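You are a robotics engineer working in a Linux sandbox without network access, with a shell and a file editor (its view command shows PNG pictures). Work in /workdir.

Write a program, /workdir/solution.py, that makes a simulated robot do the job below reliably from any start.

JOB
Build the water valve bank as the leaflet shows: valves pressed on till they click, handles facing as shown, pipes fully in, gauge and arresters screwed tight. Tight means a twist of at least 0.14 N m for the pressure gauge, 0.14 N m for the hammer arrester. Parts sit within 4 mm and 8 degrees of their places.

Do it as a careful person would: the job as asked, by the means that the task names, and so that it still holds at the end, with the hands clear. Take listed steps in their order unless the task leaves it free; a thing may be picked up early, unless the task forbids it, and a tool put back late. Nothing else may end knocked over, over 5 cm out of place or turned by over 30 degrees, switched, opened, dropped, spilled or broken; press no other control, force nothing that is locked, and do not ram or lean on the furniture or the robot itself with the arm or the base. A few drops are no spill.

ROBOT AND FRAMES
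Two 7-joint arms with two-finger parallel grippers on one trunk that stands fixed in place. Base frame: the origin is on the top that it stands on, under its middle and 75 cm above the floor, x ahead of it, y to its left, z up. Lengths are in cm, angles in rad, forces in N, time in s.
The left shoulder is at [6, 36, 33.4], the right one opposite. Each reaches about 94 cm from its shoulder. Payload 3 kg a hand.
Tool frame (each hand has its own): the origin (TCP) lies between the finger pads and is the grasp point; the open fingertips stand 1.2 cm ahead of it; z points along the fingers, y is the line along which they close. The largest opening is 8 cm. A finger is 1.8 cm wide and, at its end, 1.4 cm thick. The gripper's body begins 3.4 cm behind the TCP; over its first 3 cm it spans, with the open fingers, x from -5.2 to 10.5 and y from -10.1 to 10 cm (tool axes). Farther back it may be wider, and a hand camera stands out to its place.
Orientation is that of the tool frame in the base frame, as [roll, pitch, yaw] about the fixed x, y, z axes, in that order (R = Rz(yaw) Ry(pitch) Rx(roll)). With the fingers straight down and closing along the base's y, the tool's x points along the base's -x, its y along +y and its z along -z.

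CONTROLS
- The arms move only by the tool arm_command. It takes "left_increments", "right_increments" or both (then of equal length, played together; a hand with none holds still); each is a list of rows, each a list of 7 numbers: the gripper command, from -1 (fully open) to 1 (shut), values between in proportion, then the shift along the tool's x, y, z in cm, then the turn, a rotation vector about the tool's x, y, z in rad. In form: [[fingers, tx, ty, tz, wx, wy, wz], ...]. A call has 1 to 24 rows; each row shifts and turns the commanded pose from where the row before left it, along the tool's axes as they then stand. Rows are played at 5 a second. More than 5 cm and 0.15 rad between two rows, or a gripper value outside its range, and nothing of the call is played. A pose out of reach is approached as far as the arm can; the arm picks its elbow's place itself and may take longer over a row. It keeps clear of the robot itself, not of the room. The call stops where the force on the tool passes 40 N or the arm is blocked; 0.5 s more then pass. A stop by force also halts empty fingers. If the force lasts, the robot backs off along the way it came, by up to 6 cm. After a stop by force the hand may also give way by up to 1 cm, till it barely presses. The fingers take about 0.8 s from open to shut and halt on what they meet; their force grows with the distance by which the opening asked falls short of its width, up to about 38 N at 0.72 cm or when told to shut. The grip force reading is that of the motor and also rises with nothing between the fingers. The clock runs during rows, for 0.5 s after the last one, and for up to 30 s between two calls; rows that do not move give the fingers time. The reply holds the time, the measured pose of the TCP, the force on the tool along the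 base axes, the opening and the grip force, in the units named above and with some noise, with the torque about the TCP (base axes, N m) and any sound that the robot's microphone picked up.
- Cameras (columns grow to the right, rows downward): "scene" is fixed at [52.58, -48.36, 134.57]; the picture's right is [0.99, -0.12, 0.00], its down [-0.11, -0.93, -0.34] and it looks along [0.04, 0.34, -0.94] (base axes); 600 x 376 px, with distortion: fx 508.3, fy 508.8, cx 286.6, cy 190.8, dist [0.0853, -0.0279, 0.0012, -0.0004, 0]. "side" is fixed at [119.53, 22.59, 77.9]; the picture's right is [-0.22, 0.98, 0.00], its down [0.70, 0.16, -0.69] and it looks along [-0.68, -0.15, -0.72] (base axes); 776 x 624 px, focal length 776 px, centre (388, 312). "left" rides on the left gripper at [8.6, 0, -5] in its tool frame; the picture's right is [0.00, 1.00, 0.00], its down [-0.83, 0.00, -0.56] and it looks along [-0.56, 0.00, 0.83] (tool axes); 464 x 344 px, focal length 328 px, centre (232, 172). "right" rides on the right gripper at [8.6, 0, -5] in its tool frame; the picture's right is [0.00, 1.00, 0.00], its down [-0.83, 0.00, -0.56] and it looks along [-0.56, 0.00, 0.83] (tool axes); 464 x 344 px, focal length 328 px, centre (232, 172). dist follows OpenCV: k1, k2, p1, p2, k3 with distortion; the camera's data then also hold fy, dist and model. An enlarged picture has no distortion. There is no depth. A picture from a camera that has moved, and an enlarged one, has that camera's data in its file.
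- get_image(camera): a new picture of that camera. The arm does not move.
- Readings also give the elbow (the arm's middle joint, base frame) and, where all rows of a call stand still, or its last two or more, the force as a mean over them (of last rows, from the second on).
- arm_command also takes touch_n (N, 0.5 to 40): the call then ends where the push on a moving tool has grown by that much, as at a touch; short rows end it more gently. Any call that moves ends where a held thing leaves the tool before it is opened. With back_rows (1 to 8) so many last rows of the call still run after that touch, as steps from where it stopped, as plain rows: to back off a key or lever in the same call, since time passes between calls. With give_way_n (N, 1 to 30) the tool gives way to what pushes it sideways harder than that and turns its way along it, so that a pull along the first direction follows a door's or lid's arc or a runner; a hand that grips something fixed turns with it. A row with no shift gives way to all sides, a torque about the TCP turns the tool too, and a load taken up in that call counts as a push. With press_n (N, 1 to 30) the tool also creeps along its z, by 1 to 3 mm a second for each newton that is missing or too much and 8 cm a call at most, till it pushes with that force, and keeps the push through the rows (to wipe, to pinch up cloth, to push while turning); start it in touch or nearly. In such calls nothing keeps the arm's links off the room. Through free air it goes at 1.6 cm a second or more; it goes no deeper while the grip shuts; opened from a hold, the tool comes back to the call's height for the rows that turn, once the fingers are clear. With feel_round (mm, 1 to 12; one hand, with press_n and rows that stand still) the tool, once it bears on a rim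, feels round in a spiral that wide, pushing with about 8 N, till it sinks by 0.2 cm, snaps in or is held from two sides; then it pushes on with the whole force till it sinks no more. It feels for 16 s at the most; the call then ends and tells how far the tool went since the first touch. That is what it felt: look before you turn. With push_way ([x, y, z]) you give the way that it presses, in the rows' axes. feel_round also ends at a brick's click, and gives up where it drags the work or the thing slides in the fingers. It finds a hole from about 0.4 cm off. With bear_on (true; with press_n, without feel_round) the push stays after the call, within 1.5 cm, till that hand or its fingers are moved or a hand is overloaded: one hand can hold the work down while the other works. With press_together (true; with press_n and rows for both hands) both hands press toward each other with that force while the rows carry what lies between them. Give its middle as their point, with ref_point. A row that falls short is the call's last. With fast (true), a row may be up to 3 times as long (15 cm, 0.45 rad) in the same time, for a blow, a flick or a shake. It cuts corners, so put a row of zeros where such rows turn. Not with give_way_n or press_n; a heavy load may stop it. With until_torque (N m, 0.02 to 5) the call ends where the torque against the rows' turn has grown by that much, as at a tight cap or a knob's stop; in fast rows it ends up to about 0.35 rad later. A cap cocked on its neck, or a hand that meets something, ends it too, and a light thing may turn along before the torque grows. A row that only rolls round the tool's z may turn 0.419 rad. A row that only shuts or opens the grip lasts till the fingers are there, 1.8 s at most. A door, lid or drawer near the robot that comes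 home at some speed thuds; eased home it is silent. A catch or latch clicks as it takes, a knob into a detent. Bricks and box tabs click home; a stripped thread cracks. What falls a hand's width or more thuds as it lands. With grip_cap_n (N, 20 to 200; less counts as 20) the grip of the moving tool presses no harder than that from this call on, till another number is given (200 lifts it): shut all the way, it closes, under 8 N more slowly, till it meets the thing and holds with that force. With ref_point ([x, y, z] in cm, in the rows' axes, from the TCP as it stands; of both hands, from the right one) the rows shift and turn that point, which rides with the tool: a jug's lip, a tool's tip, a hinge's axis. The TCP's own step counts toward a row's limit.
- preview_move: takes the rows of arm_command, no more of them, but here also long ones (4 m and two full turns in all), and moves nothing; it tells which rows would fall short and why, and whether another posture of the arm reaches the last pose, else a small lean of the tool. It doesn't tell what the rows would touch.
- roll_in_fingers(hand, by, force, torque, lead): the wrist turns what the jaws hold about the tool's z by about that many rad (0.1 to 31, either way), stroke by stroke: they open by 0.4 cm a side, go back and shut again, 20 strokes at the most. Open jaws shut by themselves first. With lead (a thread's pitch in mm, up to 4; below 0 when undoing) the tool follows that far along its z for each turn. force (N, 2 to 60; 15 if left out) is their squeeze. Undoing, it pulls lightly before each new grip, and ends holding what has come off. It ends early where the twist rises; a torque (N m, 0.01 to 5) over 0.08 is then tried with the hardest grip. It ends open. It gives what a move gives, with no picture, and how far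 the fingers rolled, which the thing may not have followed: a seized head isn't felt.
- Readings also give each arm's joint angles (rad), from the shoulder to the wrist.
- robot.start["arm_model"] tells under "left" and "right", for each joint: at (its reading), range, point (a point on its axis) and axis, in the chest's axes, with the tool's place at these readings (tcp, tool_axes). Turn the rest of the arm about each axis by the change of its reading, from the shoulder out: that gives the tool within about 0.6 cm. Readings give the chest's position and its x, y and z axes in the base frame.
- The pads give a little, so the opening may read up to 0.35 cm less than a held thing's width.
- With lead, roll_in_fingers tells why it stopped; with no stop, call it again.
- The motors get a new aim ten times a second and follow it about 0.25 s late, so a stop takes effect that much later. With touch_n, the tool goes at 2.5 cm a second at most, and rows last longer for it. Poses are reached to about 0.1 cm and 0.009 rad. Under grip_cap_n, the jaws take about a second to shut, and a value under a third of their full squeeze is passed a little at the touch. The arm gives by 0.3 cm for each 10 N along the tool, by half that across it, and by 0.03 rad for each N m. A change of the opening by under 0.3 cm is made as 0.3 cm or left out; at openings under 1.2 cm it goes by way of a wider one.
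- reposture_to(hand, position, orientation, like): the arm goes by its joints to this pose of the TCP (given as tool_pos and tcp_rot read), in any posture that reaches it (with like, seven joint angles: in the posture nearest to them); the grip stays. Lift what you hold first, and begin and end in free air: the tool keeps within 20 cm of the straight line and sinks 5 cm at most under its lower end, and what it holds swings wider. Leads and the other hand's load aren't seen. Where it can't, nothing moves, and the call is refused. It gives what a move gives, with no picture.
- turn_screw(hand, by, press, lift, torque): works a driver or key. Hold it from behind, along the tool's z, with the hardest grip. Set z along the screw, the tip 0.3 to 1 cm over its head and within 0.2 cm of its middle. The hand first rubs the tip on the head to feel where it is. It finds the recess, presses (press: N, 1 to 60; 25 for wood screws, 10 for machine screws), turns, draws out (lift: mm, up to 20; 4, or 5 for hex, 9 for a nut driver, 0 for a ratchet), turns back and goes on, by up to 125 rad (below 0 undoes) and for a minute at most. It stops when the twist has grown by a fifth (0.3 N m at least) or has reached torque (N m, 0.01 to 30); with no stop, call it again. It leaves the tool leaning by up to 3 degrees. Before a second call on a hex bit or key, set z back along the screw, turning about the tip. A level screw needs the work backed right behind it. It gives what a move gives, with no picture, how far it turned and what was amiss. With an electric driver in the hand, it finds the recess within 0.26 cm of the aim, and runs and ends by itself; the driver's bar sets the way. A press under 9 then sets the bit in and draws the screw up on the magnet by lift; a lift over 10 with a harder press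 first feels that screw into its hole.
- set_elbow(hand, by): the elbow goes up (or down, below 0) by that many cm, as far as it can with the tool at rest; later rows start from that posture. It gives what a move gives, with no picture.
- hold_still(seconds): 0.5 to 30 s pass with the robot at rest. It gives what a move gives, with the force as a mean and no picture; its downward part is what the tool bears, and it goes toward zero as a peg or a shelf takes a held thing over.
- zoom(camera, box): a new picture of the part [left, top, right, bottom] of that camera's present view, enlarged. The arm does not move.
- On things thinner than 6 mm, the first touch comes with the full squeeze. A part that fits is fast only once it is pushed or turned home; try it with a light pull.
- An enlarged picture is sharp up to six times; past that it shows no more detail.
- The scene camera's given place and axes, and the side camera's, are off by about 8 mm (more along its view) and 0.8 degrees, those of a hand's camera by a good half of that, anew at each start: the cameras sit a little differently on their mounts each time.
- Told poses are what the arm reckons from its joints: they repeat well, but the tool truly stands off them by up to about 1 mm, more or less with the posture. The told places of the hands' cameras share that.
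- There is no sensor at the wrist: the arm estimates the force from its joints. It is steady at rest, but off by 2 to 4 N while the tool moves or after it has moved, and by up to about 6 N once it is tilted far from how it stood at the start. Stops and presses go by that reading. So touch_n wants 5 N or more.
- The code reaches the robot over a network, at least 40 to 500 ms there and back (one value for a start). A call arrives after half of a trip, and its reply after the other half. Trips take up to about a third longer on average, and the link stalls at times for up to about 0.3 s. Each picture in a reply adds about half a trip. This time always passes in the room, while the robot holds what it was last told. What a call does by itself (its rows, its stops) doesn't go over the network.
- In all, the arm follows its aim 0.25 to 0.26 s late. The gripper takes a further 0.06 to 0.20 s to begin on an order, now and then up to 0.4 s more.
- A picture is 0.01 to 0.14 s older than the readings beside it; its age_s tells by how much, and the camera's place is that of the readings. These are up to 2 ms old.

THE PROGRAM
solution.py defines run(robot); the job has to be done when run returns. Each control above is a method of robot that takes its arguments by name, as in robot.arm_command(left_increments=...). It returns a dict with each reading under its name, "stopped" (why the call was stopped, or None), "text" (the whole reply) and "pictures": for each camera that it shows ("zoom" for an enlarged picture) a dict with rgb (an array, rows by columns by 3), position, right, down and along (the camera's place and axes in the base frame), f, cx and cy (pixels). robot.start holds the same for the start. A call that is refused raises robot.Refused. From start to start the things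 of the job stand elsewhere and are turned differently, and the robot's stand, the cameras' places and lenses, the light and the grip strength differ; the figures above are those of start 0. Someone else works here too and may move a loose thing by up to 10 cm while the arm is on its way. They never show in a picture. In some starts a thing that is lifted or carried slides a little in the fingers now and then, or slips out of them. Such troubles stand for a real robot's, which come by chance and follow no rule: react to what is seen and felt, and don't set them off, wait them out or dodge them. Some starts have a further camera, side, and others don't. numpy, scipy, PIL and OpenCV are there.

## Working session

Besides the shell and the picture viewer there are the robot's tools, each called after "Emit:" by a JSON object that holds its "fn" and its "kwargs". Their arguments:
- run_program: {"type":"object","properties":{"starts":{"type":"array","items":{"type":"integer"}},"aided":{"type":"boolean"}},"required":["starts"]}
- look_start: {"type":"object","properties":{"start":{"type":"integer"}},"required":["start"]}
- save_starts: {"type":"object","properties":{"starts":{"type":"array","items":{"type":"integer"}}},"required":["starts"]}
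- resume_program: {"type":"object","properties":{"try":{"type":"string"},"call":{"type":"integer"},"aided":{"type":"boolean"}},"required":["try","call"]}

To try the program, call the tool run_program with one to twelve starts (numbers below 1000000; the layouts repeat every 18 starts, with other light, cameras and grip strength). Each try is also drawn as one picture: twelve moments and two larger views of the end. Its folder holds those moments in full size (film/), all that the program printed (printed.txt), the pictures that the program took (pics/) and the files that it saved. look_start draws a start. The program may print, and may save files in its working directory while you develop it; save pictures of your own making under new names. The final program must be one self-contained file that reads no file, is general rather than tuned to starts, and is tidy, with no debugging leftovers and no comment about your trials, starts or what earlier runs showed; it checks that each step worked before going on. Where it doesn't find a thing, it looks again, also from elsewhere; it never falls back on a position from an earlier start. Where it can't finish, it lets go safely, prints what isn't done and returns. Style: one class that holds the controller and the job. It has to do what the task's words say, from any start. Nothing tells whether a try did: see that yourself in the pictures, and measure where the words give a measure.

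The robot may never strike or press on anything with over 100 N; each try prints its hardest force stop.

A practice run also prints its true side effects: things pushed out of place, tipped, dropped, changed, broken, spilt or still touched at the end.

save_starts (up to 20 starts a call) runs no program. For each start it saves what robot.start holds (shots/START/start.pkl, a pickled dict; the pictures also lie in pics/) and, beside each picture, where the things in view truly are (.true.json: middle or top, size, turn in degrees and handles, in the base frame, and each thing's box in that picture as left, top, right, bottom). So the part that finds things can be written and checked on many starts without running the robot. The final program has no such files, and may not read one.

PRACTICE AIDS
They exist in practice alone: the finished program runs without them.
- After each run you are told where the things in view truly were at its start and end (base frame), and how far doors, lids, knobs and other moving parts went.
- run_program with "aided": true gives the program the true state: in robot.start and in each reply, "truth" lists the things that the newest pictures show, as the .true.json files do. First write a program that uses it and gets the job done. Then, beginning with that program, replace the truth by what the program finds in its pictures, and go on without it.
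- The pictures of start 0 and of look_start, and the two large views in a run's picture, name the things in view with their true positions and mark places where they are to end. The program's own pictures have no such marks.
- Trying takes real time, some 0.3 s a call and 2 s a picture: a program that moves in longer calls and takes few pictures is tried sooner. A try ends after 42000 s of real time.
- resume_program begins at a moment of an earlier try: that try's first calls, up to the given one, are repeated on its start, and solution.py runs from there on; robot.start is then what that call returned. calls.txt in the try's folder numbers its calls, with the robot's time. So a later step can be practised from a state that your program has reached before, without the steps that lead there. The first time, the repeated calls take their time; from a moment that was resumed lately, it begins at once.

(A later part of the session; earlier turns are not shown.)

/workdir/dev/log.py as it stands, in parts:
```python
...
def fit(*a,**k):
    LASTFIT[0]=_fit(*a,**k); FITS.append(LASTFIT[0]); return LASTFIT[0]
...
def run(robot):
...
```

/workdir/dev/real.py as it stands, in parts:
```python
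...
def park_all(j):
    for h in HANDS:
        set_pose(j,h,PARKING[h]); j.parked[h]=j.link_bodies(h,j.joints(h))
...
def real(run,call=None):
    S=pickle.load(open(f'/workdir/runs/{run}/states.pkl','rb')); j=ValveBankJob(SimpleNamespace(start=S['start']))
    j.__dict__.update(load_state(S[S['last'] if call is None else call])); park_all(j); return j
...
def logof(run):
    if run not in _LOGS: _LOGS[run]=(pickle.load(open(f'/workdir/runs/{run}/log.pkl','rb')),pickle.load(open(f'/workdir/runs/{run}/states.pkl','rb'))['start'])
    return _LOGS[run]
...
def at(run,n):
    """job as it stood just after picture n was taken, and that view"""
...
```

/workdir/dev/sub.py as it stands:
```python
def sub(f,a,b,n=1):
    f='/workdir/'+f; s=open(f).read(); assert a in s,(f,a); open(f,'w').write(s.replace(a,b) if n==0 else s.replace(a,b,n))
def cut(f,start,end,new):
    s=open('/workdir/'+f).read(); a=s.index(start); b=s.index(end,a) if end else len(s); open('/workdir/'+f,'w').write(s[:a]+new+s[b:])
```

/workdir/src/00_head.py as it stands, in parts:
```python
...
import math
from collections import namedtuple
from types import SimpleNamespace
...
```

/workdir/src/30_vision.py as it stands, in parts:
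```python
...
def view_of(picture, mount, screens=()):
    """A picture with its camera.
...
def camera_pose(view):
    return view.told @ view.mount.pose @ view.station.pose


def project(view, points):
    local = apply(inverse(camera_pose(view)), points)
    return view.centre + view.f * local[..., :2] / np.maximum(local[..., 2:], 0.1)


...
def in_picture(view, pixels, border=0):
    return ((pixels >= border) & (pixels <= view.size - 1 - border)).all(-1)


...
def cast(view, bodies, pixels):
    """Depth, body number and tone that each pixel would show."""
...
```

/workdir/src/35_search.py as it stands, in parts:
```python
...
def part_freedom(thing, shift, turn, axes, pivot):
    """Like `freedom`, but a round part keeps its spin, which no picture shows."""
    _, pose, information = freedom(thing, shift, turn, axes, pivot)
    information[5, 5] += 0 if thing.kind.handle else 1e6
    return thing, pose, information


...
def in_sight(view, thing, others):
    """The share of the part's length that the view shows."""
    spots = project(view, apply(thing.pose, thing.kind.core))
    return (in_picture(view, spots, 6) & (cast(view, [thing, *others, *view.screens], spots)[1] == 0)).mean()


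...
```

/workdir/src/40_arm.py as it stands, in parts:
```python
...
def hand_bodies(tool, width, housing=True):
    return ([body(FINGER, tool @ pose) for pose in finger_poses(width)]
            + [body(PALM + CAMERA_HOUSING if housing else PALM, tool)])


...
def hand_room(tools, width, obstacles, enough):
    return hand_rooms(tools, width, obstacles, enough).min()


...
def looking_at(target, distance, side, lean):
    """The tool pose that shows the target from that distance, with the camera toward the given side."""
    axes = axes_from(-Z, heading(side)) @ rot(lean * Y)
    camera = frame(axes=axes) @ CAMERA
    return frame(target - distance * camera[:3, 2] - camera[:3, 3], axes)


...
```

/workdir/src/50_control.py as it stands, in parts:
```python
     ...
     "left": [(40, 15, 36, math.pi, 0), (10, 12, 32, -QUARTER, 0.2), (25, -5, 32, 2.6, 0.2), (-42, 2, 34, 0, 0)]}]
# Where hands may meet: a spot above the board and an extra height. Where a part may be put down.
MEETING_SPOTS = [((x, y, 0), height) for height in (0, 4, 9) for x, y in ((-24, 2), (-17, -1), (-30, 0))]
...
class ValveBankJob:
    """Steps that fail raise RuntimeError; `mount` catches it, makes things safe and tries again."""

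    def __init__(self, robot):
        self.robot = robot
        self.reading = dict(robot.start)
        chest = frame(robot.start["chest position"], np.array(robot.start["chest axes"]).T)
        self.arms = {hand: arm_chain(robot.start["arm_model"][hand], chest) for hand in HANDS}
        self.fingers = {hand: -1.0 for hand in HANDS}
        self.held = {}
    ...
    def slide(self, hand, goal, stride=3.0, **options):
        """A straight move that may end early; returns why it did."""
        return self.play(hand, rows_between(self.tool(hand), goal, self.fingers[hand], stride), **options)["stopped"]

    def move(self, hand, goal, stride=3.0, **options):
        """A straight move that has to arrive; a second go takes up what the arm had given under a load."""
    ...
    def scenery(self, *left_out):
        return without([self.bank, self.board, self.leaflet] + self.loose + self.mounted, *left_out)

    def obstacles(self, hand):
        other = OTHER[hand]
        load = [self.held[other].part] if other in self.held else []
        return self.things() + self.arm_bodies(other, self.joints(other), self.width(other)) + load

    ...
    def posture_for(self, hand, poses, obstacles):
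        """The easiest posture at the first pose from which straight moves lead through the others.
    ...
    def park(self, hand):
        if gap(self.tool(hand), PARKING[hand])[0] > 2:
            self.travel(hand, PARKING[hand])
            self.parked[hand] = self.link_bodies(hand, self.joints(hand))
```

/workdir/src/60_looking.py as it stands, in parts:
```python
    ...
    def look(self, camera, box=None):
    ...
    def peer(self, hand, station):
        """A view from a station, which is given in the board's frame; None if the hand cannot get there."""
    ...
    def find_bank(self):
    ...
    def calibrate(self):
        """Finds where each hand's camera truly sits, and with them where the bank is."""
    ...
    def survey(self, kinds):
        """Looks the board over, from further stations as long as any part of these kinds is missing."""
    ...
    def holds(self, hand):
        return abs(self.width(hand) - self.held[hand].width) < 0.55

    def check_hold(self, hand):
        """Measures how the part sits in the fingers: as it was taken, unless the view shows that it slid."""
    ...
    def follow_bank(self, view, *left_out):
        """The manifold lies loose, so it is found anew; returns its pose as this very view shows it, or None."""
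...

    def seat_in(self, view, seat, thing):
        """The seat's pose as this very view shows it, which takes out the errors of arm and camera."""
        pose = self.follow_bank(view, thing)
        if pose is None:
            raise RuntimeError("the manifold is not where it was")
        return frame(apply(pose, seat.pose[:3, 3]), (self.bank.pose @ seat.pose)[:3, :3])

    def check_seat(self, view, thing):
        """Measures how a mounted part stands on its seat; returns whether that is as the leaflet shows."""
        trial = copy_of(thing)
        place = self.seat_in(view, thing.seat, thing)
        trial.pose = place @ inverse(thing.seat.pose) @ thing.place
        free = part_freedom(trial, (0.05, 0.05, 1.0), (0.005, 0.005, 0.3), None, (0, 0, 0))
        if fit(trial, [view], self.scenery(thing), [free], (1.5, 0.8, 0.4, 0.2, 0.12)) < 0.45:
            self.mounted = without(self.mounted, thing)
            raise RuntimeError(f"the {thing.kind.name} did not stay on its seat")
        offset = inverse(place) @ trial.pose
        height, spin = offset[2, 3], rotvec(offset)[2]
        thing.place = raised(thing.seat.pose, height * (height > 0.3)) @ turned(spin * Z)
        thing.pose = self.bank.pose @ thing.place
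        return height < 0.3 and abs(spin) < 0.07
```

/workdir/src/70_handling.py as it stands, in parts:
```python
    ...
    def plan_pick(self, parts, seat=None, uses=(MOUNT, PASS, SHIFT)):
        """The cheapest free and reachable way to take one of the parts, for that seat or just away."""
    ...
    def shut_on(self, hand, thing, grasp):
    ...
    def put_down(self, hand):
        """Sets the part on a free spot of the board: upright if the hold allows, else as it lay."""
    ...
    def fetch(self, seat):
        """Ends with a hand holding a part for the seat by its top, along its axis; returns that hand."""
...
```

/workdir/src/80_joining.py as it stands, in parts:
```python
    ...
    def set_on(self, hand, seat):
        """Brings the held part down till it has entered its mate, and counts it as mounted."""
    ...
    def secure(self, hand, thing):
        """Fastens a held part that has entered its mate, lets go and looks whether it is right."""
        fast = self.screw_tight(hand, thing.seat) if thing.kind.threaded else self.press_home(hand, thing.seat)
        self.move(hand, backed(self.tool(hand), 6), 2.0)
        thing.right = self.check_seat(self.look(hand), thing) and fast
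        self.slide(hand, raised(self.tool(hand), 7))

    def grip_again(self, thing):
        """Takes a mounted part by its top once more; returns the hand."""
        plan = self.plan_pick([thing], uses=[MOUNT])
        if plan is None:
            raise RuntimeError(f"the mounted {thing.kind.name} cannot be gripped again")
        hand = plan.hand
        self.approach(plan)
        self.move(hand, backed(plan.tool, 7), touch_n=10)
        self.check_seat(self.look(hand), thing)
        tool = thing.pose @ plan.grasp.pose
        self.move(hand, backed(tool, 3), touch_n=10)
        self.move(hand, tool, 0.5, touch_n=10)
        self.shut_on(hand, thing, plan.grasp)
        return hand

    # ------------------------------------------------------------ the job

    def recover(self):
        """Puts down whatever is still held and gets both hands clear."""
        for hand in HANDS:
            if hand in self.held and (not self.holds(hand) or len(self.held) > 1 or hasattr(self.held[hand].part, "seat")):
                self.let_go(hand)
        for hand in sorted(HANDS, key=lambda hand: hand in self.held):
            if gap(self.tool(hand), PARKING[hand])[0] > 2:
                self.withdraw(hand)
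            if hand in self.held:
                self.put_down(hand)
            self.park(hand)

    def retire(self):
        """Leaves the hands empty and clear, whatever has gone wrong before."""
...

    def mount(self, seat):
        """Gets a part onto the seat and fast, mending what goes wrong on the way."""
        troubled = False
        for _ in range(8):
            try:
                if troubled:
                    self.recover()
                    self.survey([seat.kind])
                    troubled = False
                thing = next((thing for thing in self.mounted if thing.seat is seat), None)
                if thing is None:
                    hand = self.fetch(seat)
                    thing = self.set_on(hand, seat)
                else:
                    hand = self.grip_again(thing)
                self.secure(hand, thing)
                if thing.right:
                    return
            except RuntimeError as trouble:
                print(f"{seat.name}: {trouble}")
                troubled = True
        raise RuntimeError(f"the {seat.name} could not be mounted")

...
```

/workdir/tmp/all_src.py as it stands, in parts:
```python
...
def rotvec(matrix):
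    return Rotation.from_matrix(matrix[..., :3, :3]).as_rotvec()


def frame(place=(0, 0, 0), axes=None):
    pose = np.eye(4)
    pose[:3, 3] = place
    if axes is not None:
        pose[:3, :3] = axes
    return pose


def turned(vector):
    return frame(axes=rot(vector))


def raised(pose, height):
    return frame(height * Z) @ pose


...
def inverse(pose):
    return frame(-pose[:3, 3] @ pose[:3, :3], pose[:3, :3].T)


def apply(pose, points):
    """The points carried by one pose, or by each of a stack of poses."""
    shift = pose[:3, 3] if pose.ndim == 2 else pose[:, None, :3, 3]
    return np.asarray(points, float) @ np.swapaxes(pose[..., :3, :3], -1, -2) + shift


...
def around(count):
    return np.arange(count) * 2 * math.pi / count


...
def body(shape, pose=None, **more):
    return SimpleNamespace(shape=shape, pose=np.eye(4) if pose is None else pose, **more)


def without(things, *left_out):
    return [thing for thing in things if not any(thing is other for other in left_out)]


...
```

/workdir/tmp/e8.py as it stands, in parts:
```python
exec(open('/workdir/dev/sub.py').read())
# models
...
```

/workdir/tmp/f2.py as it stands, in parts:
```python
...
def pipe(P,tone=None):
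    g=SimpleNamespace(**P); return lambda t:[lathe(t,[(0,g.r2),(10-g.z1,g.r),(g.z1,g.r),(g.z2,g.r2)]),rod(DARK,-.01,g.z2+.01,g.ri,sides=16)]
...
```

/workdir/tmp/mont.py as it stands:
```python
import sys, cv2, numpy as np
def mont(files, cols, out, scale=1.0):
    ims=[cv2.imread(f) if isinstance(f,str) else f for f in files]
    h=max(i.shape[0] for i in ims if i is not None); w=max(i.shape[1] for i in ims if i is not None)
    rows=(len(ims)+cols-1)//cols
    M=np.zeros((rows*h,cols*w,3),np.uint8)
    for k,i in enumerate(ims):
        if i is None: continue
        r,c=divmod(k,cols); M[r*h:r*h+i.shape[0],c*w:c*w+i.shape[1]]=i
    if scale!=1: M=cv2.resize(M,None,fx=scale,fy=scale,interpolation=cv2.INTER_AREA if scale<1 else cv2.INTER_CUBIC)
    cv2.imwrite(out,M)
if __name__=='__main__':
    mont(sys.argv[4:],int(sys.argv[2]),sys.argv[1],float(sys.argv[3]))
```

```bash
cd /workdir && cat dev/log.py rs.sh mk.sh tr.sh; cat dev/real.py; ls dev; ls runs | tail -12
```

```text
# ======== dev only
import pickle, time, traceback, io, os
RESUME=None
MTRUE=turned(math.pi/4*Z)@frame((40,-32.5,0))
def R_(v,n=2): return np.round(np.asarray(v,float),n).tolist()
GLOBALS=[*KINDS,*STEPS,*(k.shape for k in KINDS),MANIFOLD.shape,BOARD,RACK,LEAFLET,BEHIND_BOARD,UNSEEN_PARTS,UNSEEN_TABLE,TABLE]
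GID={id(g):k for k,g in enumerate(GLOBALS)}
def dump_state(j):
    b=io.BytesIO(); p=pickle.Pickler(b); p.persistent_id=lambda o: GID.get(id(o))
    d={k:v for k,v in j.__dict__.items() if k not in('robot','arms','stand','fixed_cameras','reading','parked','snags') and not callable(v)}
    p.dump(d); return b.getvalue()
def load_state(data):
    u=pickle.Unpickler(io.BytesIO(data)); u.persistent_load=lambda k: GLOBALS[k]; return u.load()
class Spy:
    def __init__(s,r): s.r=r; s.start=r.start; s.Refused=r.Refused; s.log=[]; s.stack=[]; s.st=dict(r.start); s.truth=r.start.get('truth'); s.n=0; s.states={}; s.fails=[]
    def __getattr__(s,name):
        def f(**kw):
            try: rep=getattr(s.r,name)(**kw)
            except s.r.Refused as e:
                print('   REFUSED',s.n,name,kw.get('hand'),R_(kw.get('position',0),0),str(e)[:150]); raise
            s.n+=1
            s.st.update({k:v for k,v in rep.items() if k!='pictures'})
            h=kw.get('hand') or ('left' if 'left_increments' in kw else 'right')
            if name in('zoom','get_image'):
                s.truth=rep.get('truth'); j=s.job; pic=dict(list(rep['pictures'].values())[0])
                pic['rgb']=cv2.imencode('.jpg',np.asarray(pic['rgb'],np.uint8),[cv2.IMWRITE_JPEG_QUALITY,98,cv2.IMWRITE_JPEG_SAMPLING_FACTOR,cv2.IMWRITE_JPEG_SAMPLING_FACTOR_444])[1]
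                s.log.append(dict(cam=kw['camera'],tag='/'.join(s.stack[1:]),n=s.n,step=len(j.mounted),pic=pic,truth=rep.get('truth'),st={k:v for k,v in s.st.items() if k.startswith(('left_','right_','time'))},state=dump_state(j),
                    mounts={k:m.pose for k,m in j.mounts.items()},mounted=[p.seat.name for p in j.mounted],taken={k:v.taken for k,v in j.held.items()},bank=j.bank.pose,board=j.board.pose,leaflet=j.leaflet.pose,loose=[(p.kind.name,p.pose) for p in j.loose],held={k:(v.part.kind.name,v.grip) for k,v in j.held.items()}))
            elif name!='preview_move':
                extra=[l for l in rep['text'].split('\n') if not l.startswith(('left_','right_','time','chest','truth','stops so far')) and l.strip() and 'joints allow' not in l]
                opts={k:v for k,v in kw.items() if k in('touch_n','press_n','feel_round','until_torque','by')}
                d=np.abs(np.array(rep[h+'_joint angles'])-kw['like']).max() if 'like' in kw else 0
                if extra or d>.3 or 'press_n' in kw or 'by' in kw or s.stack[-1]=='screw_tight' and len(kw.get(h+'_increments',()))==3:
                    print(f"    . {s.n} t{rep['time']:.0f} {s.stack[-1]} {name[:4]} {h[0]} {opts} p{R_(rep[h+'_tool_pos'])} F{rep[h+'_force']} Tz{rep[h+'_wrist_torque'][2]} w{rep[h+'_width']}",f'dq{d:.1f}'*int(d>.3),[e[:150] for e in extra])
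            return rep
        return f
def near_truth(spy,c,name):
    ts=[t for t in spy.truth or [] if name.split()[-1] in t['name'] and (name.split()[0] in t['name'])]
    return min(ts,key=lambda t:np.linalg.norm(np.subtract(t['centre'],c)),default=None)
def centre_of(p): return apply(p.pose,p.kind.middle+(.7*X if p.kind.handle else 0))
def err(spy,p):
    t=near_truth(spy,centre_of(p),p.kind.name)
    return '' if t is None else f"err{R_(centre_of(p)-t['centre'])} y{t['yaw']} t{t['tilt']}/{math.degrees(math.acos(np.clip(p.pose[2,2],-1,1))):.0f}"
def inM(p): return R_(apply(inverse(MTRUE),p),1)
LASTFIT=[0]; FITS=[]
_fit=fit
def fit(*a,**k):
    LASTFIT[0]=_fit(*a,**k); FITS.append(LASTFIT[0]); return LASTFIT[0]
def spied(robot):
    spy=Spy(robot)
    if RESUME:
        saved=pickle.load(open(f'/workdir/runs/{RESUME[0]}/states.pkl','rb')); now=robot.start; spy.start=saved['start']; spy.n=RESUME[1]
    j=ValveBankJob(spy); spy.job=j; cpu={}
    if RESUME:
        j.__dict__.update(load_state(saved[RESUME[1]])); j.reading.update(now)
    spy.states['start']=dict(spy.start)
    def wrap(name):
        f=getattr(j,name)
        def g(*a,**k):
            spy.stack.append(name); t=time.process_time(); nf=len(FITS)
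            if name=='mount': print(f"== {a[0].name} call {spy.n} t{spy.st['time']} cpu {time.process_time():.0f}")
            if name in('mount','inspect') or name=='survey' and not j.held: spy.states[spy.n]=dump_state(j)
            try: r=f(*a,**k)
            except RuntimeError as e:
                if not hasattr(e,'told'):
                    e.told=1; print('   !!',spy.n,'/'.join(spy.stack[2:]),e,'fit',round(LASTFIT[0],2)); spy.fails.append((len(j.mounted),str(e)))
                    if spy.fails.count(spy.fails[-1])>=4 or len(spy.fails)>16: raise ValueError('dev abort')
                raise
            finally: spy.stack.pop(); cpu[name]=cpu.get(name,0)+time.process_time()-t
            if name=='calibrate': d=inverse(MTRUE)@j.bank.pose; print('  bank',R_(d[:3,3]),R_(rotvec(d)[2],4),{k:R_(m.pose[:3,3]) if k in HANDS else bool(m.aligned) for k,m in j.mounts.items()},'leaflet',R_((inverse(MTRUE)@j.leaflet.pose)[:2,3],1),j.leaflet.shape is LEAFLET)
            if name=='survey': print('  survey',spy.n,'missing',[k.name for k in j.missing()],[(p.kind.name[:1]+p.kind.name.split()[-1][:1],inM(middle_of(p)),R_(p.match)) for p in j.loose if getattr(p,'match',1)<.75],f'{time.process_time()-t:.0f}s')
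            if name=='plan_pick': print('  plan',r and (r.hand,r.part.kind.name,inM(middle_of(r.part)),'use',r.grasp.use,'w',r.grasp.width,round(r.opening,2),'lean',R_(angle_between(r.tool[:3,2],-Z)),'cost',R_(r.cost)),f'{time.process_time()-t:.1f}s')
            if name=='plan_meeting': print('  meeting',r and (inM(r.offer[:3,3]),R_(r.cost),R_(r.grasp.cost)),f'{time.process_time()-t:.1f}s')
            if name=='glance': print('  glance',spy.n,r,err(spy,a[1]),'loose',len(j.loose),'of',sum(j.needed(k) for k in KINDS))
            if name=='check_hold': h=j.held[a[0]]; print(f"  hold {spy.n} {spy.stack[-1]} m{R_(FITS[nf:])}{' SLID' if h.taken is h.grip else ''} w{j.width(a[0])} tcp{R_(inverse(h.grip)[:3,3])} ax{R_(h.grip[:3,2],3)}",err(spy,h.part))
            if name=='follow_bank': spy.bankfit=R_(FITS[nf:])
            if name=='aim': d=inverse(MTRUE)@j.bank.pose; print(f"   aim m{spy.bankfit} part-seat",R_(j.held[a[0]].part.pose[:3,3]-(r@j.held[a[0]].grip)[:3,3]),'bank',R_(d[:2,3]),R_(np.degrees(rotvec(d)[2]),1),'spin',R_(rotvec(r[:3,:3]@j.tool(a[0])[:3,:3].T),3))
            if name=='check_seat': d=inverse(a[1].seat.pose)@a[1].place; print(f"  offset {spy.n} {a[1].seat.name} {r} m{spy.bankfit} {LASTFIT[0]:.2f} z{R_(d[2,3])} spin{R_(np.degrees(rotvec(d)[2]),1)}",err(spy,a[1]))
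            return r
        setattr(j,name,g)
    for n in 'work mount calibrate survey plan_pick plan_meeting glance check_hold aim check_seat follow_bank grip_again pick hand_over put_down set_on secure screw_tight press_home recover fetch travel peer find_bank align_fixed_cameras withdraw placing inspect retire'.split():
        if hasattr(j,n): wrap(n)
    return spy,j,cpu
def run(robot):
    import sys
    spy,j,cpu=spied(robot); out=sys.stdout; sys.stdout=open('trace.txt','w',buffering=1)
    try:
        if RESUME: spy.stack.append('work'); j.begin=lambda:None
        j.work()
    except Exception: traceback.print_exc(file=sys.stdout)
    finally:
        sys.stdout.close(); sys.stdout=out; L=open('trace.txt').read().split('\n')
        print('troubles',sum('!!' in l for l in L),[l[6:110] for l in L if '!!' in l][:3]); print(L[-2][:150])
        pickle.dump(spy.log,open('log.pkl','wb')); pickle.dump(spy.states,open('states.pkl','wb')); print('cpu',round(time.process_time()),{k:round(v) for k,v in cpu.items() if v>40 and k not in('work','mount','fetch')})
#!/bin/bash
# rs.sh RUN CALL: dev build that resumes
cd /workdir; sed "s/^RESUME=None/RESUME=('$1',$2)/" dev/log.py > tmp/log_rs.py; ./mk.sh tmp/log_rs.py
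#!/bin/bash
cd /workdir; cat src/*.py "$@" > solution.py; python3 -c "import time; t=time.time(); import solution; print('import ok',round(time.time()-t,1))"
#!/bin/bash
# tr.sh run [from-call] [to-call]: compact trace
awk -v a=${2:-0} -v b=${3:-99999} '{n=""; if($1=="."||$1=="!!"||$1=="hold"||$1=="glance"||$1=="offset"||$1=="survey"||$1=="REFUSED")n=$2; if(n!="")c=n+0; if(c>=a&&c<=b)print}' /workdir/runs/$1/trace.txt | sed -e 's/stopped in row \([0-9]*\) ([a-z]* hand): the force on the tool changed by as much.*/TOUCH row \1/' -e 's/the [a-z]* tool went since the first touch/went/' -e 's/, /,/g' -e 's/it sank and bears again.*/SANK/' -e "s/'//g" | cut -c1-${W:-210}
import sys,os,glob,pickle,time
os.environ['OMP_NUM_THREADS']='1'
exec(''.join(open(f).read() for f in sorted(glob.glob('/workdir/src/*.py')))); exec(open('/workdir/dev/log.py').read())
def toolof(st,h): return frame(st[h+"_tool_pos"],Rotation.from_euler("xyz",st[h+"_tcp_rot"]).as_matrix())
def park_all(j):
    for h in HANDS:
        set_pose(j,h,PARKING[h]); j.parked[h]=j.link_bodies(h,j.joints(h))
def set_pose(j,h,pose,q=None):
    if q is None: q=j.posture_for(h,[pose],[])[0]
    j.reading[h+'_joint angles']=q; j.reading[h+'_tool_pos']=pose[:3,3]; j.reading[h+'_tcp_rot']=Rotation.from_matrix(pose[:3,:3]).as_euler('xyz')
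def real(run,call=None):
    S=pickle.load(open(f'/workdir/runs/{run}/states.pkl','rb')); j=ValveBankJob(SimpleNamespace(start=S['start']))
    j.__dict__.update(load_state(S[S['last'] if call is None else call])); park_all(j); return j
def draw(j,res,n,s=6):
    im=np.full((46*s,96*s,3),235,np.uint8); P=lambda p:(np.array([(p[...,0]+50)*s,(28-p[...,1])*s]).T*16).astype(np.int32)
    col={RED:(0,0,200),BLUE:(200,60,0),DARK:(60,60,60),BRASS:(0,170,200),COPPER:(40,100,190),WOOD:(150,190,215),PLAIN:(200,200,200),WHITE:(255,255,255),STEEL:(170,170,170),BEVEL:(170,170,170)}
    for b in [j.leaflet,j.stand,j.board,j.bank,j.rack]+j.loose+j.mounted:
        for pc in sorted(b.shape,key=lambda pc:pc.corners[:,2].max()):
            c=tuple(int(x*.8) for x in col[pc.tone]) if b is j.rack else col[pc.tone]
            cv2.fillConvexPoly(im,cv2.convexHull(P(apply(inverse(MTRUE)@b.pose,pc.corners))),c,cv2.LINE_AA,4)
    for p,t in res:
        q=P(apply(inverse(MTRUE),middle_of(p)))//16; cv2.putText(im,t,(q[0]-20,q[1]-12),0,.42,(255,255,255),3); cv2.putText(im,t,(q[0]-20,q[1]-12),0,.42,(0,110,0),1)
    cv2.putText(im,str(n),(500,25),0,.8,(0,0,0),2); return im
R20=sorted(os.path.basename(p) for p in glob.glob('/workdir/runs/020_start*'))
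sys.path.insert(0,'/workdir/tmp')
from mont import mont
np.set_printoptions(precision=3,suppress=True,linewidth=170)
_LOGS={}
def logof(run):
    if run not in _LOGS: _LOGS[run]=(pickle.load(open(f'/workdir/runs/{run}/log.pkl','rb')),pickle.load(open(f'/workdir/runs/{run}/states.pkl','rb'))['start'])
    return _LOGS[run]
_J={}
def at(run,n):
    """job as it stood just after picture n was taken, and that view"""
    L,start=logof(run); e=next(e for e in L if e['n']==n)
    if run not in _J: _J[run]=ValveBankJob(SimpleNamespace(start=start))
    j=_J[run]; j.__dict__.update(load_state(e['state'])); j.reading.update(e['st']); j.e=e
    pic=dict(e['pic']); pic['rgb']=cv2.imdecode(pic['rgb'],1)
    for h,hold in j.held.items(): hold.part.pose=j.tool(h)@hold.grip
    j.call=lambda *a,**k: {'pictures':{e['cam']:pic,'zoom':pic}}
    return j,j.look(e['cam'])
def overlay(view,bodies,k=2,others=(),cols=((0,255,0),(0,255,255),(255,0,255))):
    im=cv2.resize(np.clip(view.rgb,0,255).astype(np.uint8)[:,:,::-1].copy(),None,fx=k,fy=k,interpolation=cv2.INTER_CUBIC)
    for i,b in enumerate(bodies):
        e=expected_edges(view,b,list(others))
        if e is None: continue
        for p in project(view,apply(b.pose,e.points)):
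            cv2.circle(im,(int(((p[0]+.5)*k-.5)*16),int(((p[1]+.5)*k-.5)*16)),int(6*k),cols[i%len(cols)],-1,cv2.LINE_AA,4)
    return im
def quality(view,bodies,others=(),k=2,span=.15,crop=None):
    im=cv2.resize(np.clip(view.rgb,0,255).astype(np.uint8)[:,:,::-1].copy(),None,fx=k,fy=k,interpolation=cv2.INTER_CUBIC); P=[]
    for b in bodies:
        e=expected_edges(view,b,without(list(bodies)+list(others),b))
        if e is None: continue
        sc=scale_at(view,apply(b.pose,e.points.mean(0))); f,tr,cl=measured_edges(view,b,e,int(np.clip(span*sc,2,40)))
        for p,a,t,c in zip(project(view,apply(b.pose,e.points)),f,tr,cl):
            if t>0: P.append(p); cv2.circle(im,(int(((p[0]+.5)*k-.5)*16),int(((p[1]+.5)*k-.5)*16)),int(6*k),(255,0,255) if c<.3 else (0,255,0) if abs(a)<1+.05*sc else (0,255,255),-1,cv2.LINE_AA,4)
    if crop and P:
        c=(np.min(P,0)+np.max(P,0))/2*k; im=cv2.getRectSubPix(im,crop,(float(c[0]),float(c[1])))
    return im
def loadjob(f):
    """views of a job log, as the job had them"""
    L=pickle.load(open(f,'rb')); V=[]
    for e in L:
        if e['pic']['rgb'].ndim<3: e['pic']['rgb']=cv2.imdecode(e['pic']['rgb'],1)
    st0=pickle.load(open('/workdir/shots/4/start.pkl','rb')); j=ValveBankJob(SimpleNamespace(start=st0))
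    for e in L:
        sc=[j.stand,body(RACK,e.get('board',e['bank']))]
        for h in HANDS:
            sc+=hand_bodies(toolof(e['st'],h),e['st'][h+'_width'],h!=e['cam'])
            if h!=e['cam']: sc+=j.link_bodies(h,np.array(e['st'][h+'_joint angles']))
        v=view_of(e['pic'],body([],e['mounts'][e['cam']],gain=np.float32(1)),sc); v.__dict__.update({k:e[k] for k in e if k not in('pic','mounts')})
        v.fix=[body(MANIFOLD.shape,e['bank']),body(BOARD,e.get('board',e['bank'])),body(LEAFLET,e['leaflet'])]; V.append(v)
    return V
def bgr(v): return np.clip(v.rgb,0,255).astype(np.uint8)[:,:,::-1].copy()
NAMED={k.name:k for k in KINDS}
base.py
data.py
dimfit.py
e1.py
e2.py
e3.py
e4.py
e5.py
e6.py
e7.py
g1.py
log.py
off.py
real.py
sub.py
truth.py
vis.py
023_start203
023_start205
023_start208
023_start211
024_start199
024_start201
024_start203
024_start205
024_start208
024_start211
025_start199
026_start199
```

```bash
cd /workdir && cp -r src src_bak_024 && cat > tmp/ed30.py <<'EOF'
exec(open('/workdir/dev/sub.py').read())
L='/workdir/src/60_looking.py'; J='/workdir/src/80_joining.py'; C='/workdir/src/50_control.py'
s=open(L).read()
i=s.index('    def seat_in(')
s=s[:i]+'''    def seat_in(self, view, seat, thing):
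        """The seat's pose as this very view shows it, which takes out the errors of arm and camera."""
        pose = self.follow_bank(view, thing)
        if pose is None:
            raise RuntimeError("the manifold is not where it was")
        return frame(apply(pose, seat.pose[:3, 3]), (self.bank.pose @ seat.pose)[:3, :3])

    def aligned(self, views, *left_out):
        """Those of the views that show the manifold, corrected so that they agree on where it is."""
        seen = [(view, pose) for view in views if (pose := self.follow_bank(view, *left_out)) is not None]
        if not seen:
            raise RuntimeError("the manifold is not where it was")
        for view, pose in seen:
            view.station.pose = inverse(camera_pose(view)) @ self.bank.pose @ inverse(pose) @ camera_pose(view)
        return [view for view, _ in seen]

    def check_seat(self, views, thing, leeway=1.0):
        """Measures how a mounted part stands on its seat; returns whether that is as the leaflet shows."""
        def trial(spin):
            other = body(thing.shape, self.bank.pose @ thing.place @ turned(spin * Z), kind=thing.kind)
            free = part_freedom(other, (0.05, 0.05, 1.0), (0.005, 0.005, 0.3), None, (0, 0, 0))
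            other.match = fit(other, views, self.scenery(thing), [free], (1.5, 0.8, 0.4, 0.2, 0.12))
            return other

        best = trial(0)
        if thing.kind.handle and best.match < 0.75:
            spun = max(map(trial, around(8)[1:]), key=lambda other: other.match)
            best = spun if spun.match > best.match + 0.1 else best
        if best.match < 0.45:
            self.mounted = without(self.mounted, thing)
            raise RuntimeError(f"the {thing.seat.name} did not stay on its seat")
        offset = inverse(self.bank.pose @ thing.seat.pose) @ best.pose
        height, spin = offset[2, 3], rotvec(offset)[2]
        thing.place = raised(thing.seat.pose, height * (height > 0.3)) @ turned(spin * Z)
        thing.pose = self.bank.pose @ thing.place
        return height < 0.3 * leeway and abs(spin) < 0.07 * leeway

    def inspect(self):
        """Looks the mounted parts over; one that has moved on its seat since is due again."""
        self.park("left")
        views = self.aligned([view for station in INSPECTION_STATIONS if (view := self.peer("right", station))])
        for thing in self.mounted:
            clear = [view for view in views if in_sight(view, thing, self.scenery(thing)) > 0.6]
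            if len(clear) > 1 and not self.check_seat(clear, thing, 1.5):
                thing.right = False
'''
open(L,'w').write(s)
sub(C,'''# Where hands may meet''','''INSPECTION_STATIONS = [(-2, 2, 39, -2.1, 0), (-2, 2, 39, -QUARTER, 0), (-2, 2, 39, -1.0, 0)]
# Where hands may meet''')
sub(J,'''thing.right = self.check_seat(self.look(hand), thing) and fast''','''thing.right = self.check_seat(self.aligned([self.look(hand)], thing), thing) and fast''')
cut(J,'    def grip_again(','        hand = plan.hand\n','''    def grip_again(self, thing):
        """Takes a mounted part by its top once more, after pulling any pipes in the way; returns the hand."""
        while (plan := self.plan_pick([thing], uses=[MOUNT])) is None:
            pipes = [other for other in self.mounted if other.seat.pose[2, 3] > thing.seat.pose[2, 3]
                     and gap(other.pose, thing.pose)[0] < 13]
            if not pipes:
                raise RuntimeError(f"the {thing.seat.name} cannot be gripped again")
            self.pull_out(min(pipes, key=lambda pipe: gap(pipe.pose, thing.pose)[0]))
''')
sub(J,'''        self.check_seat(self.look(hand), thing)
        tool = thing.pose''','''        self.check_seat(self.aligned([self.look(hand)], thing), thing)
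        tool = thing.pose''')
sub(J,'''        self.shut_on(hand, thing, plan.grasp)
        return hand
''','''        self.shut_on(hand, thing, plan.grasp)
        return hand

    def pull_out(self, pipe):
        hand = self.grip_again(pipe)
        pipe.right = False
        self.move(hand, raised(self.tool(hand), pipe.kind.entry + 1), 0.5)
        self.mounted = without(self.mounted, pipe)
        self.slide(hand, raised(self.tool(hand), 9))
        self.check_hold(hand)
        self.put_down(hand)
''')
sub(J,'''            if hand in self.held and (not self.holds(hand) or len(self.held) > 1 or hasattr(self.held[hand].part, "seat")):''',
'''            if hand in self.held and (not self.holds(hand) or len(self.held) > 1 or not without([self.held[hand].part], *self.mounted)):''')
s=open(J).read()
i=s.index('    def mount(self, seat):'); k=s.index('def run(robot):')
s=s[:i]+'''    def undone(self):
        return without(STEPS, *(thing.seat for thing in self.mounted if thing.right))

    def mount(self, seat):
        """Gets a part onto the seat and fast, or fastens again the one that is there."""
        thing = next((thing for thing in self.mounted if thing.seat is seat), None)
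        if thing is None:
            hand = self.fetch(seat)
            thing = self.set_on(hand, seat)
        else:
            hand = self.grip_again(thing)
        self.secure(hand, thing)

    def build(self):
        """Works through the leaflet, mending what goes wrong on the way."""
        tries, troubled = Counter(), False
        while self.undone():
            seat = self.undone()[0]
            tries[seat.name] += 1
            if tries[seat.name] > 8:
                raise RuntimeError(f"the {seat.name} could not be mounted")
            try:
                if troubled:
                    self.recover()
                    self.survey([seat.kind])
                    troubled = False
                self.mount(seat)
                if not seat.kind.threaded and not any(other.kind is seat.kind for other in self.undone()):
                    self.inspect()
            except RuntimeError as trouble:
                print(f"{seat.name}: {trouble}")
                troubled = True

    def begin(self):
        for hand in HANDS:
            self.slide(hand, raised(self.tool(hand), 8))
            self.park(hand)
        self.find_bank()
        self.calibrate()
        self.survey(KINDS)

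    def work(self):
        try:
            self.begin()
            self.build()
        except RuntimeError as trouble:
            print(f"Stopped: {trouble}")
        self.retire()
        print("Not done: " + ", ".join(seat.name for seat in self.undone()) if self.undone() else "The valve bank is built.")


'''+s[k:]
open(J,'w').write(s)
sub('/workdir/src/00_head.py','from collections import namedtuple','from collections import Counter, namedtuple')
sub(C,'`mount` catches it','`build` catches it')
EOF
cat dev/sub.py; python3 tmp/ed30.py && ./mk.sh dev/log.py && sed -n '/def grip_again/,/def pull_out/p' src/80_joining.py
```

```text
def sub(f,a,b,n=1):
    f='/workdir/'+f; s=open(f).read(); assert a in s,(f,a); open(f,'w').write(s.replace(a,b) if n==0 else s.replace(a,b,n))
def cut(f,start,end,new):
    s=open('/workdir/'+f).read(); a=s.index(start); b=s.index(end,a) if end else len(s); open('/workdir/'+f,'w').write(s[:a]+new+s[b:])Traceback (most recent call last):
  File "/workdir/tmp/ed30.py", line 52, in <module>
    sub(C,'''# Where hands may meet''','''INSPECTION_STATIONS = [(-2, 2, 39, -2.1, 0), (-2, 2, 39, -QUARTER, 0), (-2, 2, 39, -1.0, 0)]
    ~~~^^^^^^^^^^^^^^^^^^^^^^^^^^^^^^^^^^^^^^^^^^^^^^^^^^^^^^^^^^^^^^^^^^^^^^^^^^^^^^^^^^^^^^^^^^^^^^^^^^^^^^^^^^^^^^^^^^^^^^^^^^^^^^^
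    # Where hands may meet''')
    ^^^^^^^^^^^^^^^^^^^^^^^^^^
  File "<string>", line 2, in sub
FileNotFoundError: [Errno 2] No such file or directory: '/workdir//workdir/src/50_control.py'
```

```bash
cd /workdir && cp src_bak_024/*.py src/ && cat > dev/sub.py <<'EOF'
import os
def sub(f,a,b,n=1):
    f=os.path.join('/workdir',f); s=open(f).read(); assert a in s,(f,a); open(f,'w').write(s.replace(a,b) if n==0 else s.replace(a,b,n))
def cut(f,start,end,new):
    f=os.path.join('/workdir',f); s=open(f).read(); a=s.index(start); b=s.index(end,a) if end else len(s); open(f,'w').write(s[:a]+new+s[b:])
EOF
python3 tmp/ed30.py && ./mk.sh dev/log.py && sed -n '/def grip_again/,/def pull_out/p' src/80_joining.py
cat > tmp/i1.py <<'EOF'
exec(open('/workdir/dev/real.py').read())
run='024_start201'; L,_=logof(run); j,v=at(run,L[-1]['n']); park_all(j); j.held={}
for st in INSPECTION_STATIONS+[(-2,2,39,-2.4,0),(-2,2,39,-.7,0),(-2,0,36,-2.1,0),(-2,0,36,-1.0,0)]:
    x,y,d,side,lean=st; pose=j.board.pose@looking_at((x,y,3),d,side,lean)
    room=hand_room([pose],3,j.obstacles('right'),6); p=j.posture_for('right',[pose],j.obstacles('right'))
    cam=pose@CAMERA
    view=view_of(dict(rgb=np.zeros((344,464,3)),position=cam[:3,3],along=cam[:3,2],right=cam[:3,0],f=328,cx=232,cy=172),body([],gain=1),hand_bodies(pose,3,False))
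    hs=[]
    for t in j.mounted:
        if t.kind.handle:
            pts=apply(t.pose,[(2.4,y,z) for y in(-.35,0,.35) for z in (1.5,2.5,3.5,4.5)]); sp=project(view,pts)
            _,o,tone=cast(view,[t]+j.scenery(t)+view.screens,sp); hs.append(round(float(((o==0)&in_picture(view,sp)).mean()),1))
    print(st,'z',round(pose[2,3],1),'room',round(room,1),p and round(p[1],2),[round(float(in_sight(view,t,j.scenery(t))),1) for t in j.mounted],hs)
EOF
python3 tmp/i1.py
```

```text
import ok 1.3
    def grip_again(self, thing):
        """Takes a mounted part by its top once more, after pulling any pipes in the way; returns the hand."""
        while (plan := self.plan_pick([thing], uses=[MOUNT])) is None:
            pipes = [other for other in self.mounted if other.seat.pose[2, 3] > thing.seat.pose[2, 3]
                     and gap(other.pose, thing.pose)[0] < 13]
            if not pipes:
                raise RuntimeError(f"the {thing.seat.name} cannot be gripped again")
            self.pull_out(min(pipes, key=lambda pipe: gap(pipe.pose, thing.pose)[0]))
        hand = plan.hand
        self.approach(plan)
        self.move(hand, backed(plan.tool, 7), touch_n=10)
        self.check_seat(self.aligned([self.look(hand)], thing), thing)
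        tool = thing.pose @ plan.grasp.pose
        self.move(hand, backed(tool, 3), touch_n=10)
        self.move(hand, tool, 0.5, touch_n=10)
        self.shut_on(hand, thing, plan.grasp)
        return hand

    def pull_out(self, pipe):
(-2, 2, 39, -2.1, 0) z 30.3 room 6.0 0.0 [0.3, 1.0, 1.0, 0.5, 1.0, 0.8, 0.8, 0.8, 0.8, 0.8, 1.0, 0.7, 0.8, 1.0, 1.0, 1.0, 0.8] [0.0, 1.0, 1.0, 1.0, 1.0, 1.0, 1.0]
(-2, 2, 39, -1.5707963267948966, 0) z 30.3 room 6.0 0.0 [0.2, 1.0, 1.0, 1.0, 1.0, 0.0, 0.8, 0.8, 0.8, 0.8, 0.8, 0.3, 0.8, 1.0, 1.0, 1.0, 0.8] [1.0, 1.0, 0.0, 1.0, 1.0, 1.0, 1.0]
(-2, 2, 39, -1.0, 0) z 30.3 room 6.0 0.0 [1.0, 1.0, 1.0, 0.7, 1.0, 0.8, 1.0, 1.0, 0.8, 0.8, 0.0, 0.8, 0.8, 0.8, 1.0, 1.0, 0.8] [1.0, 0.3, 0.8, 1.0, 1.0, 1.0, 1.0]
(-2, 2, 39, -2.4, 0) z 30.3 room 6.0 0.0 [1.0, 0.0, 1.0, 0.8, 1.0, 1.0, 0.7, 0.8, 0.8, 1.0, 1.0, 1.0, 0.8, 1.0, 1.0, 1.0, 0.8] [1.0, 1.0, 1.0, 1.0, 1.0, 1.0, 1.0]
(-2, 2, 39, -0.7, 0) z 30.3 room 6.0 0.02 [1.0, 1.0, 1.0, 1.0, 1.0, 1.0, 1.0, 1.0, 0.8, 0.8, 0.2, 0.8, 0.8, 0.8, 0.8, 1.0, 0.8] [0.8, 1.0, 1.0, 1.0, 1.0, 1.0, 1.0]
(-2, 0, 36, -2.1, 0) z 27.8 room 6.0 0.0 [0.0, 0.0, 1.0, 0.0, 1.0, 1.0, 0.8, 0.8, 0.8, 1.0, 0.8, 0.3, 0.8, 1.0, 1.0, 1.0, 0.8] [0.0, 1.0, 1.0, 1.0, 1.0, 1.0, 1.0]
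(-2, 0, 36, -1.0, 0) z 27.8 room 6.0 0.0 [1.0, 1.0, 1.0, 0.3, 1.0, 0.5, 1.0, 1.0, 0.8, 0.8, 0.0, 0.7, 0.8, 0.8, 0.8, 1.0, 0.8] [0.8, 0.0, 1.0, 1.0, 1.0, 1.0, 1.0]
```

```bash
cd /workdir && python3 - <<'EOF'
exec(open('/workdir/dev/sub.py').read())
sub('src/50_control.py','INSPECTION_STATIONS = [(-2, 2, 39, -2.1, 0), (-2, 2, 39, -QUARTER, 0), (-2, 2, 39, -1.0, 0)]','INSPECTION_STATIONS = [(-2, 2, 39, side, 0) for side in (-2.4, -QUARTER, -0.7)]')
sub('dev/log.py',"withdraw placing inspect retire'","withdraw placing inspect retire pull_out'")
EOF
grep "^==" runs/024_start199/trace.txt | tail -5; tail -3 runs/024_start199/calls.txt
```

```text
== red pipe at port 3 call 698 t1605.8 cpu 412
== blue pipe at port 1 call 726 t1654.4 cpu 422
== blue pipe at port 2 call 756 t1702.0 cpu 427
== blue pipe at port 3 call 784 t1747.8 cpu 434
== blue pipe at port 4 call 813 t1793.9 cpu 440
842 1839.0 s arm_command
843 1840.3 s arm_command
844 1844.0 s reposture_to
```

```bash
cd /workdir && ./rs.sh 024_start199 813
```

```text
import ok 1.3
```

Emit:
{"fn": "resume_program", "kwargs": {"try": "024_start199", "call": 813, "aided": true}}

```text
start 199: the program ran to its end; ended at 2628 s after 409 calls; force stops 0; side effects: none; picture: runs/027_start199/film.png
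truly, at the start (base frame, cm): blue pipe middle [73.0, 15.4, 5.9], turned 45.0 degrees; blue pipe middle [80.0, 22.5, 5.9], turned 45.0 degrees; blue pipe middle [72.7, 22.8, 5.9], turned 45.0 degrees; blue pipe middle [76.5, 19.0, 5.9], turned 45.0 degrees; red pipe middle [69.2, 19.2, 5.9], turned 45.0 degrees; red pipe middle [76.2, 26.3, 5.9], turned 45.0 degrees; red pipe middle [81.5, 27.7, 5.9], turned 45.0 degrees; blue valve middle [28.0, -26.1, 2.1], turned 33.0 degrees; blue valve middle [32.6, -6.0, 2.0], turned -39.0 degrees; blue valve middle [16.9, -3.1, 1.8], turned 101.0 degrees; blue valve middle [18.9, -17.2, 2.0], turned 2.0 degrees; red valve middle [23.4, -12.5, 2.0], turned -38.0 degrees; red valve middle [47.2, -16.4, 1.4], turned -40.0 degrees; red valve middle [24.9, -2.8, 2.0], turned -63.0 degrees; pressure gauge middle [78.3, 33.4, 3.3], turned -165.0 degrees; hammer arrester middle [64.5, 23.5, 5.8], turned 45.0 degrees
truly, at the end (base frame, cm): blue pipe middle [27.3, -1.7, 5.9], turned 98.0 degrees; blue pipe middle [24.2, -14.1, 5.9], turned -168.0 degrees; blue pipe middle [56.7, 4.3, 15.2], turned 0.0 degrees; blue pipe middle [56.2, 28.6, 5.9], turned -23.0 degrees; red pipe middle [42.4, 2.8, 15.2], turned -117.0 degrees; red pipe middle [38.5, -1.0, 15.2], turned -162.0 degrees; red pipe middle [46.3, 6.8, 15.2], turned -1.0 degrees; blue valve middle [57.2, 3.7, 9.5], turned 43.0 degrees; blue valve middle [45.6, -8.0, 9.5], turned -133.0 degrees; blue valve middle [53.3, -0.2, 9.5], turned -135.0 degrees; blue valve middle [49.5, -4.1, 9.5], turned 46.0 degrees; red valve middle [42.9, 2.3, 9.5], turned 42.0 degrees; red valve middle [39.1, -1.6, 9.5], turned 45.0 degrees; red valve middle [46.8, 6.2, 9.5], turned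 45.0 degrees; pressure gauge middle [51.7, 12.2, 8.9], turned 76.0 degrees; hammer arrester middle [63.9, 11.5, 11.4], turned 91.0 degrees
troubles 0 []
Not done: red pipe at port 1, red pipe at port 3, blue pipe at port 1, blue pipe at port 2, blue pipe at port 3
cpu 123 {'check_seat': 55, 'inspect': 66, 'grip_again': 42}
```

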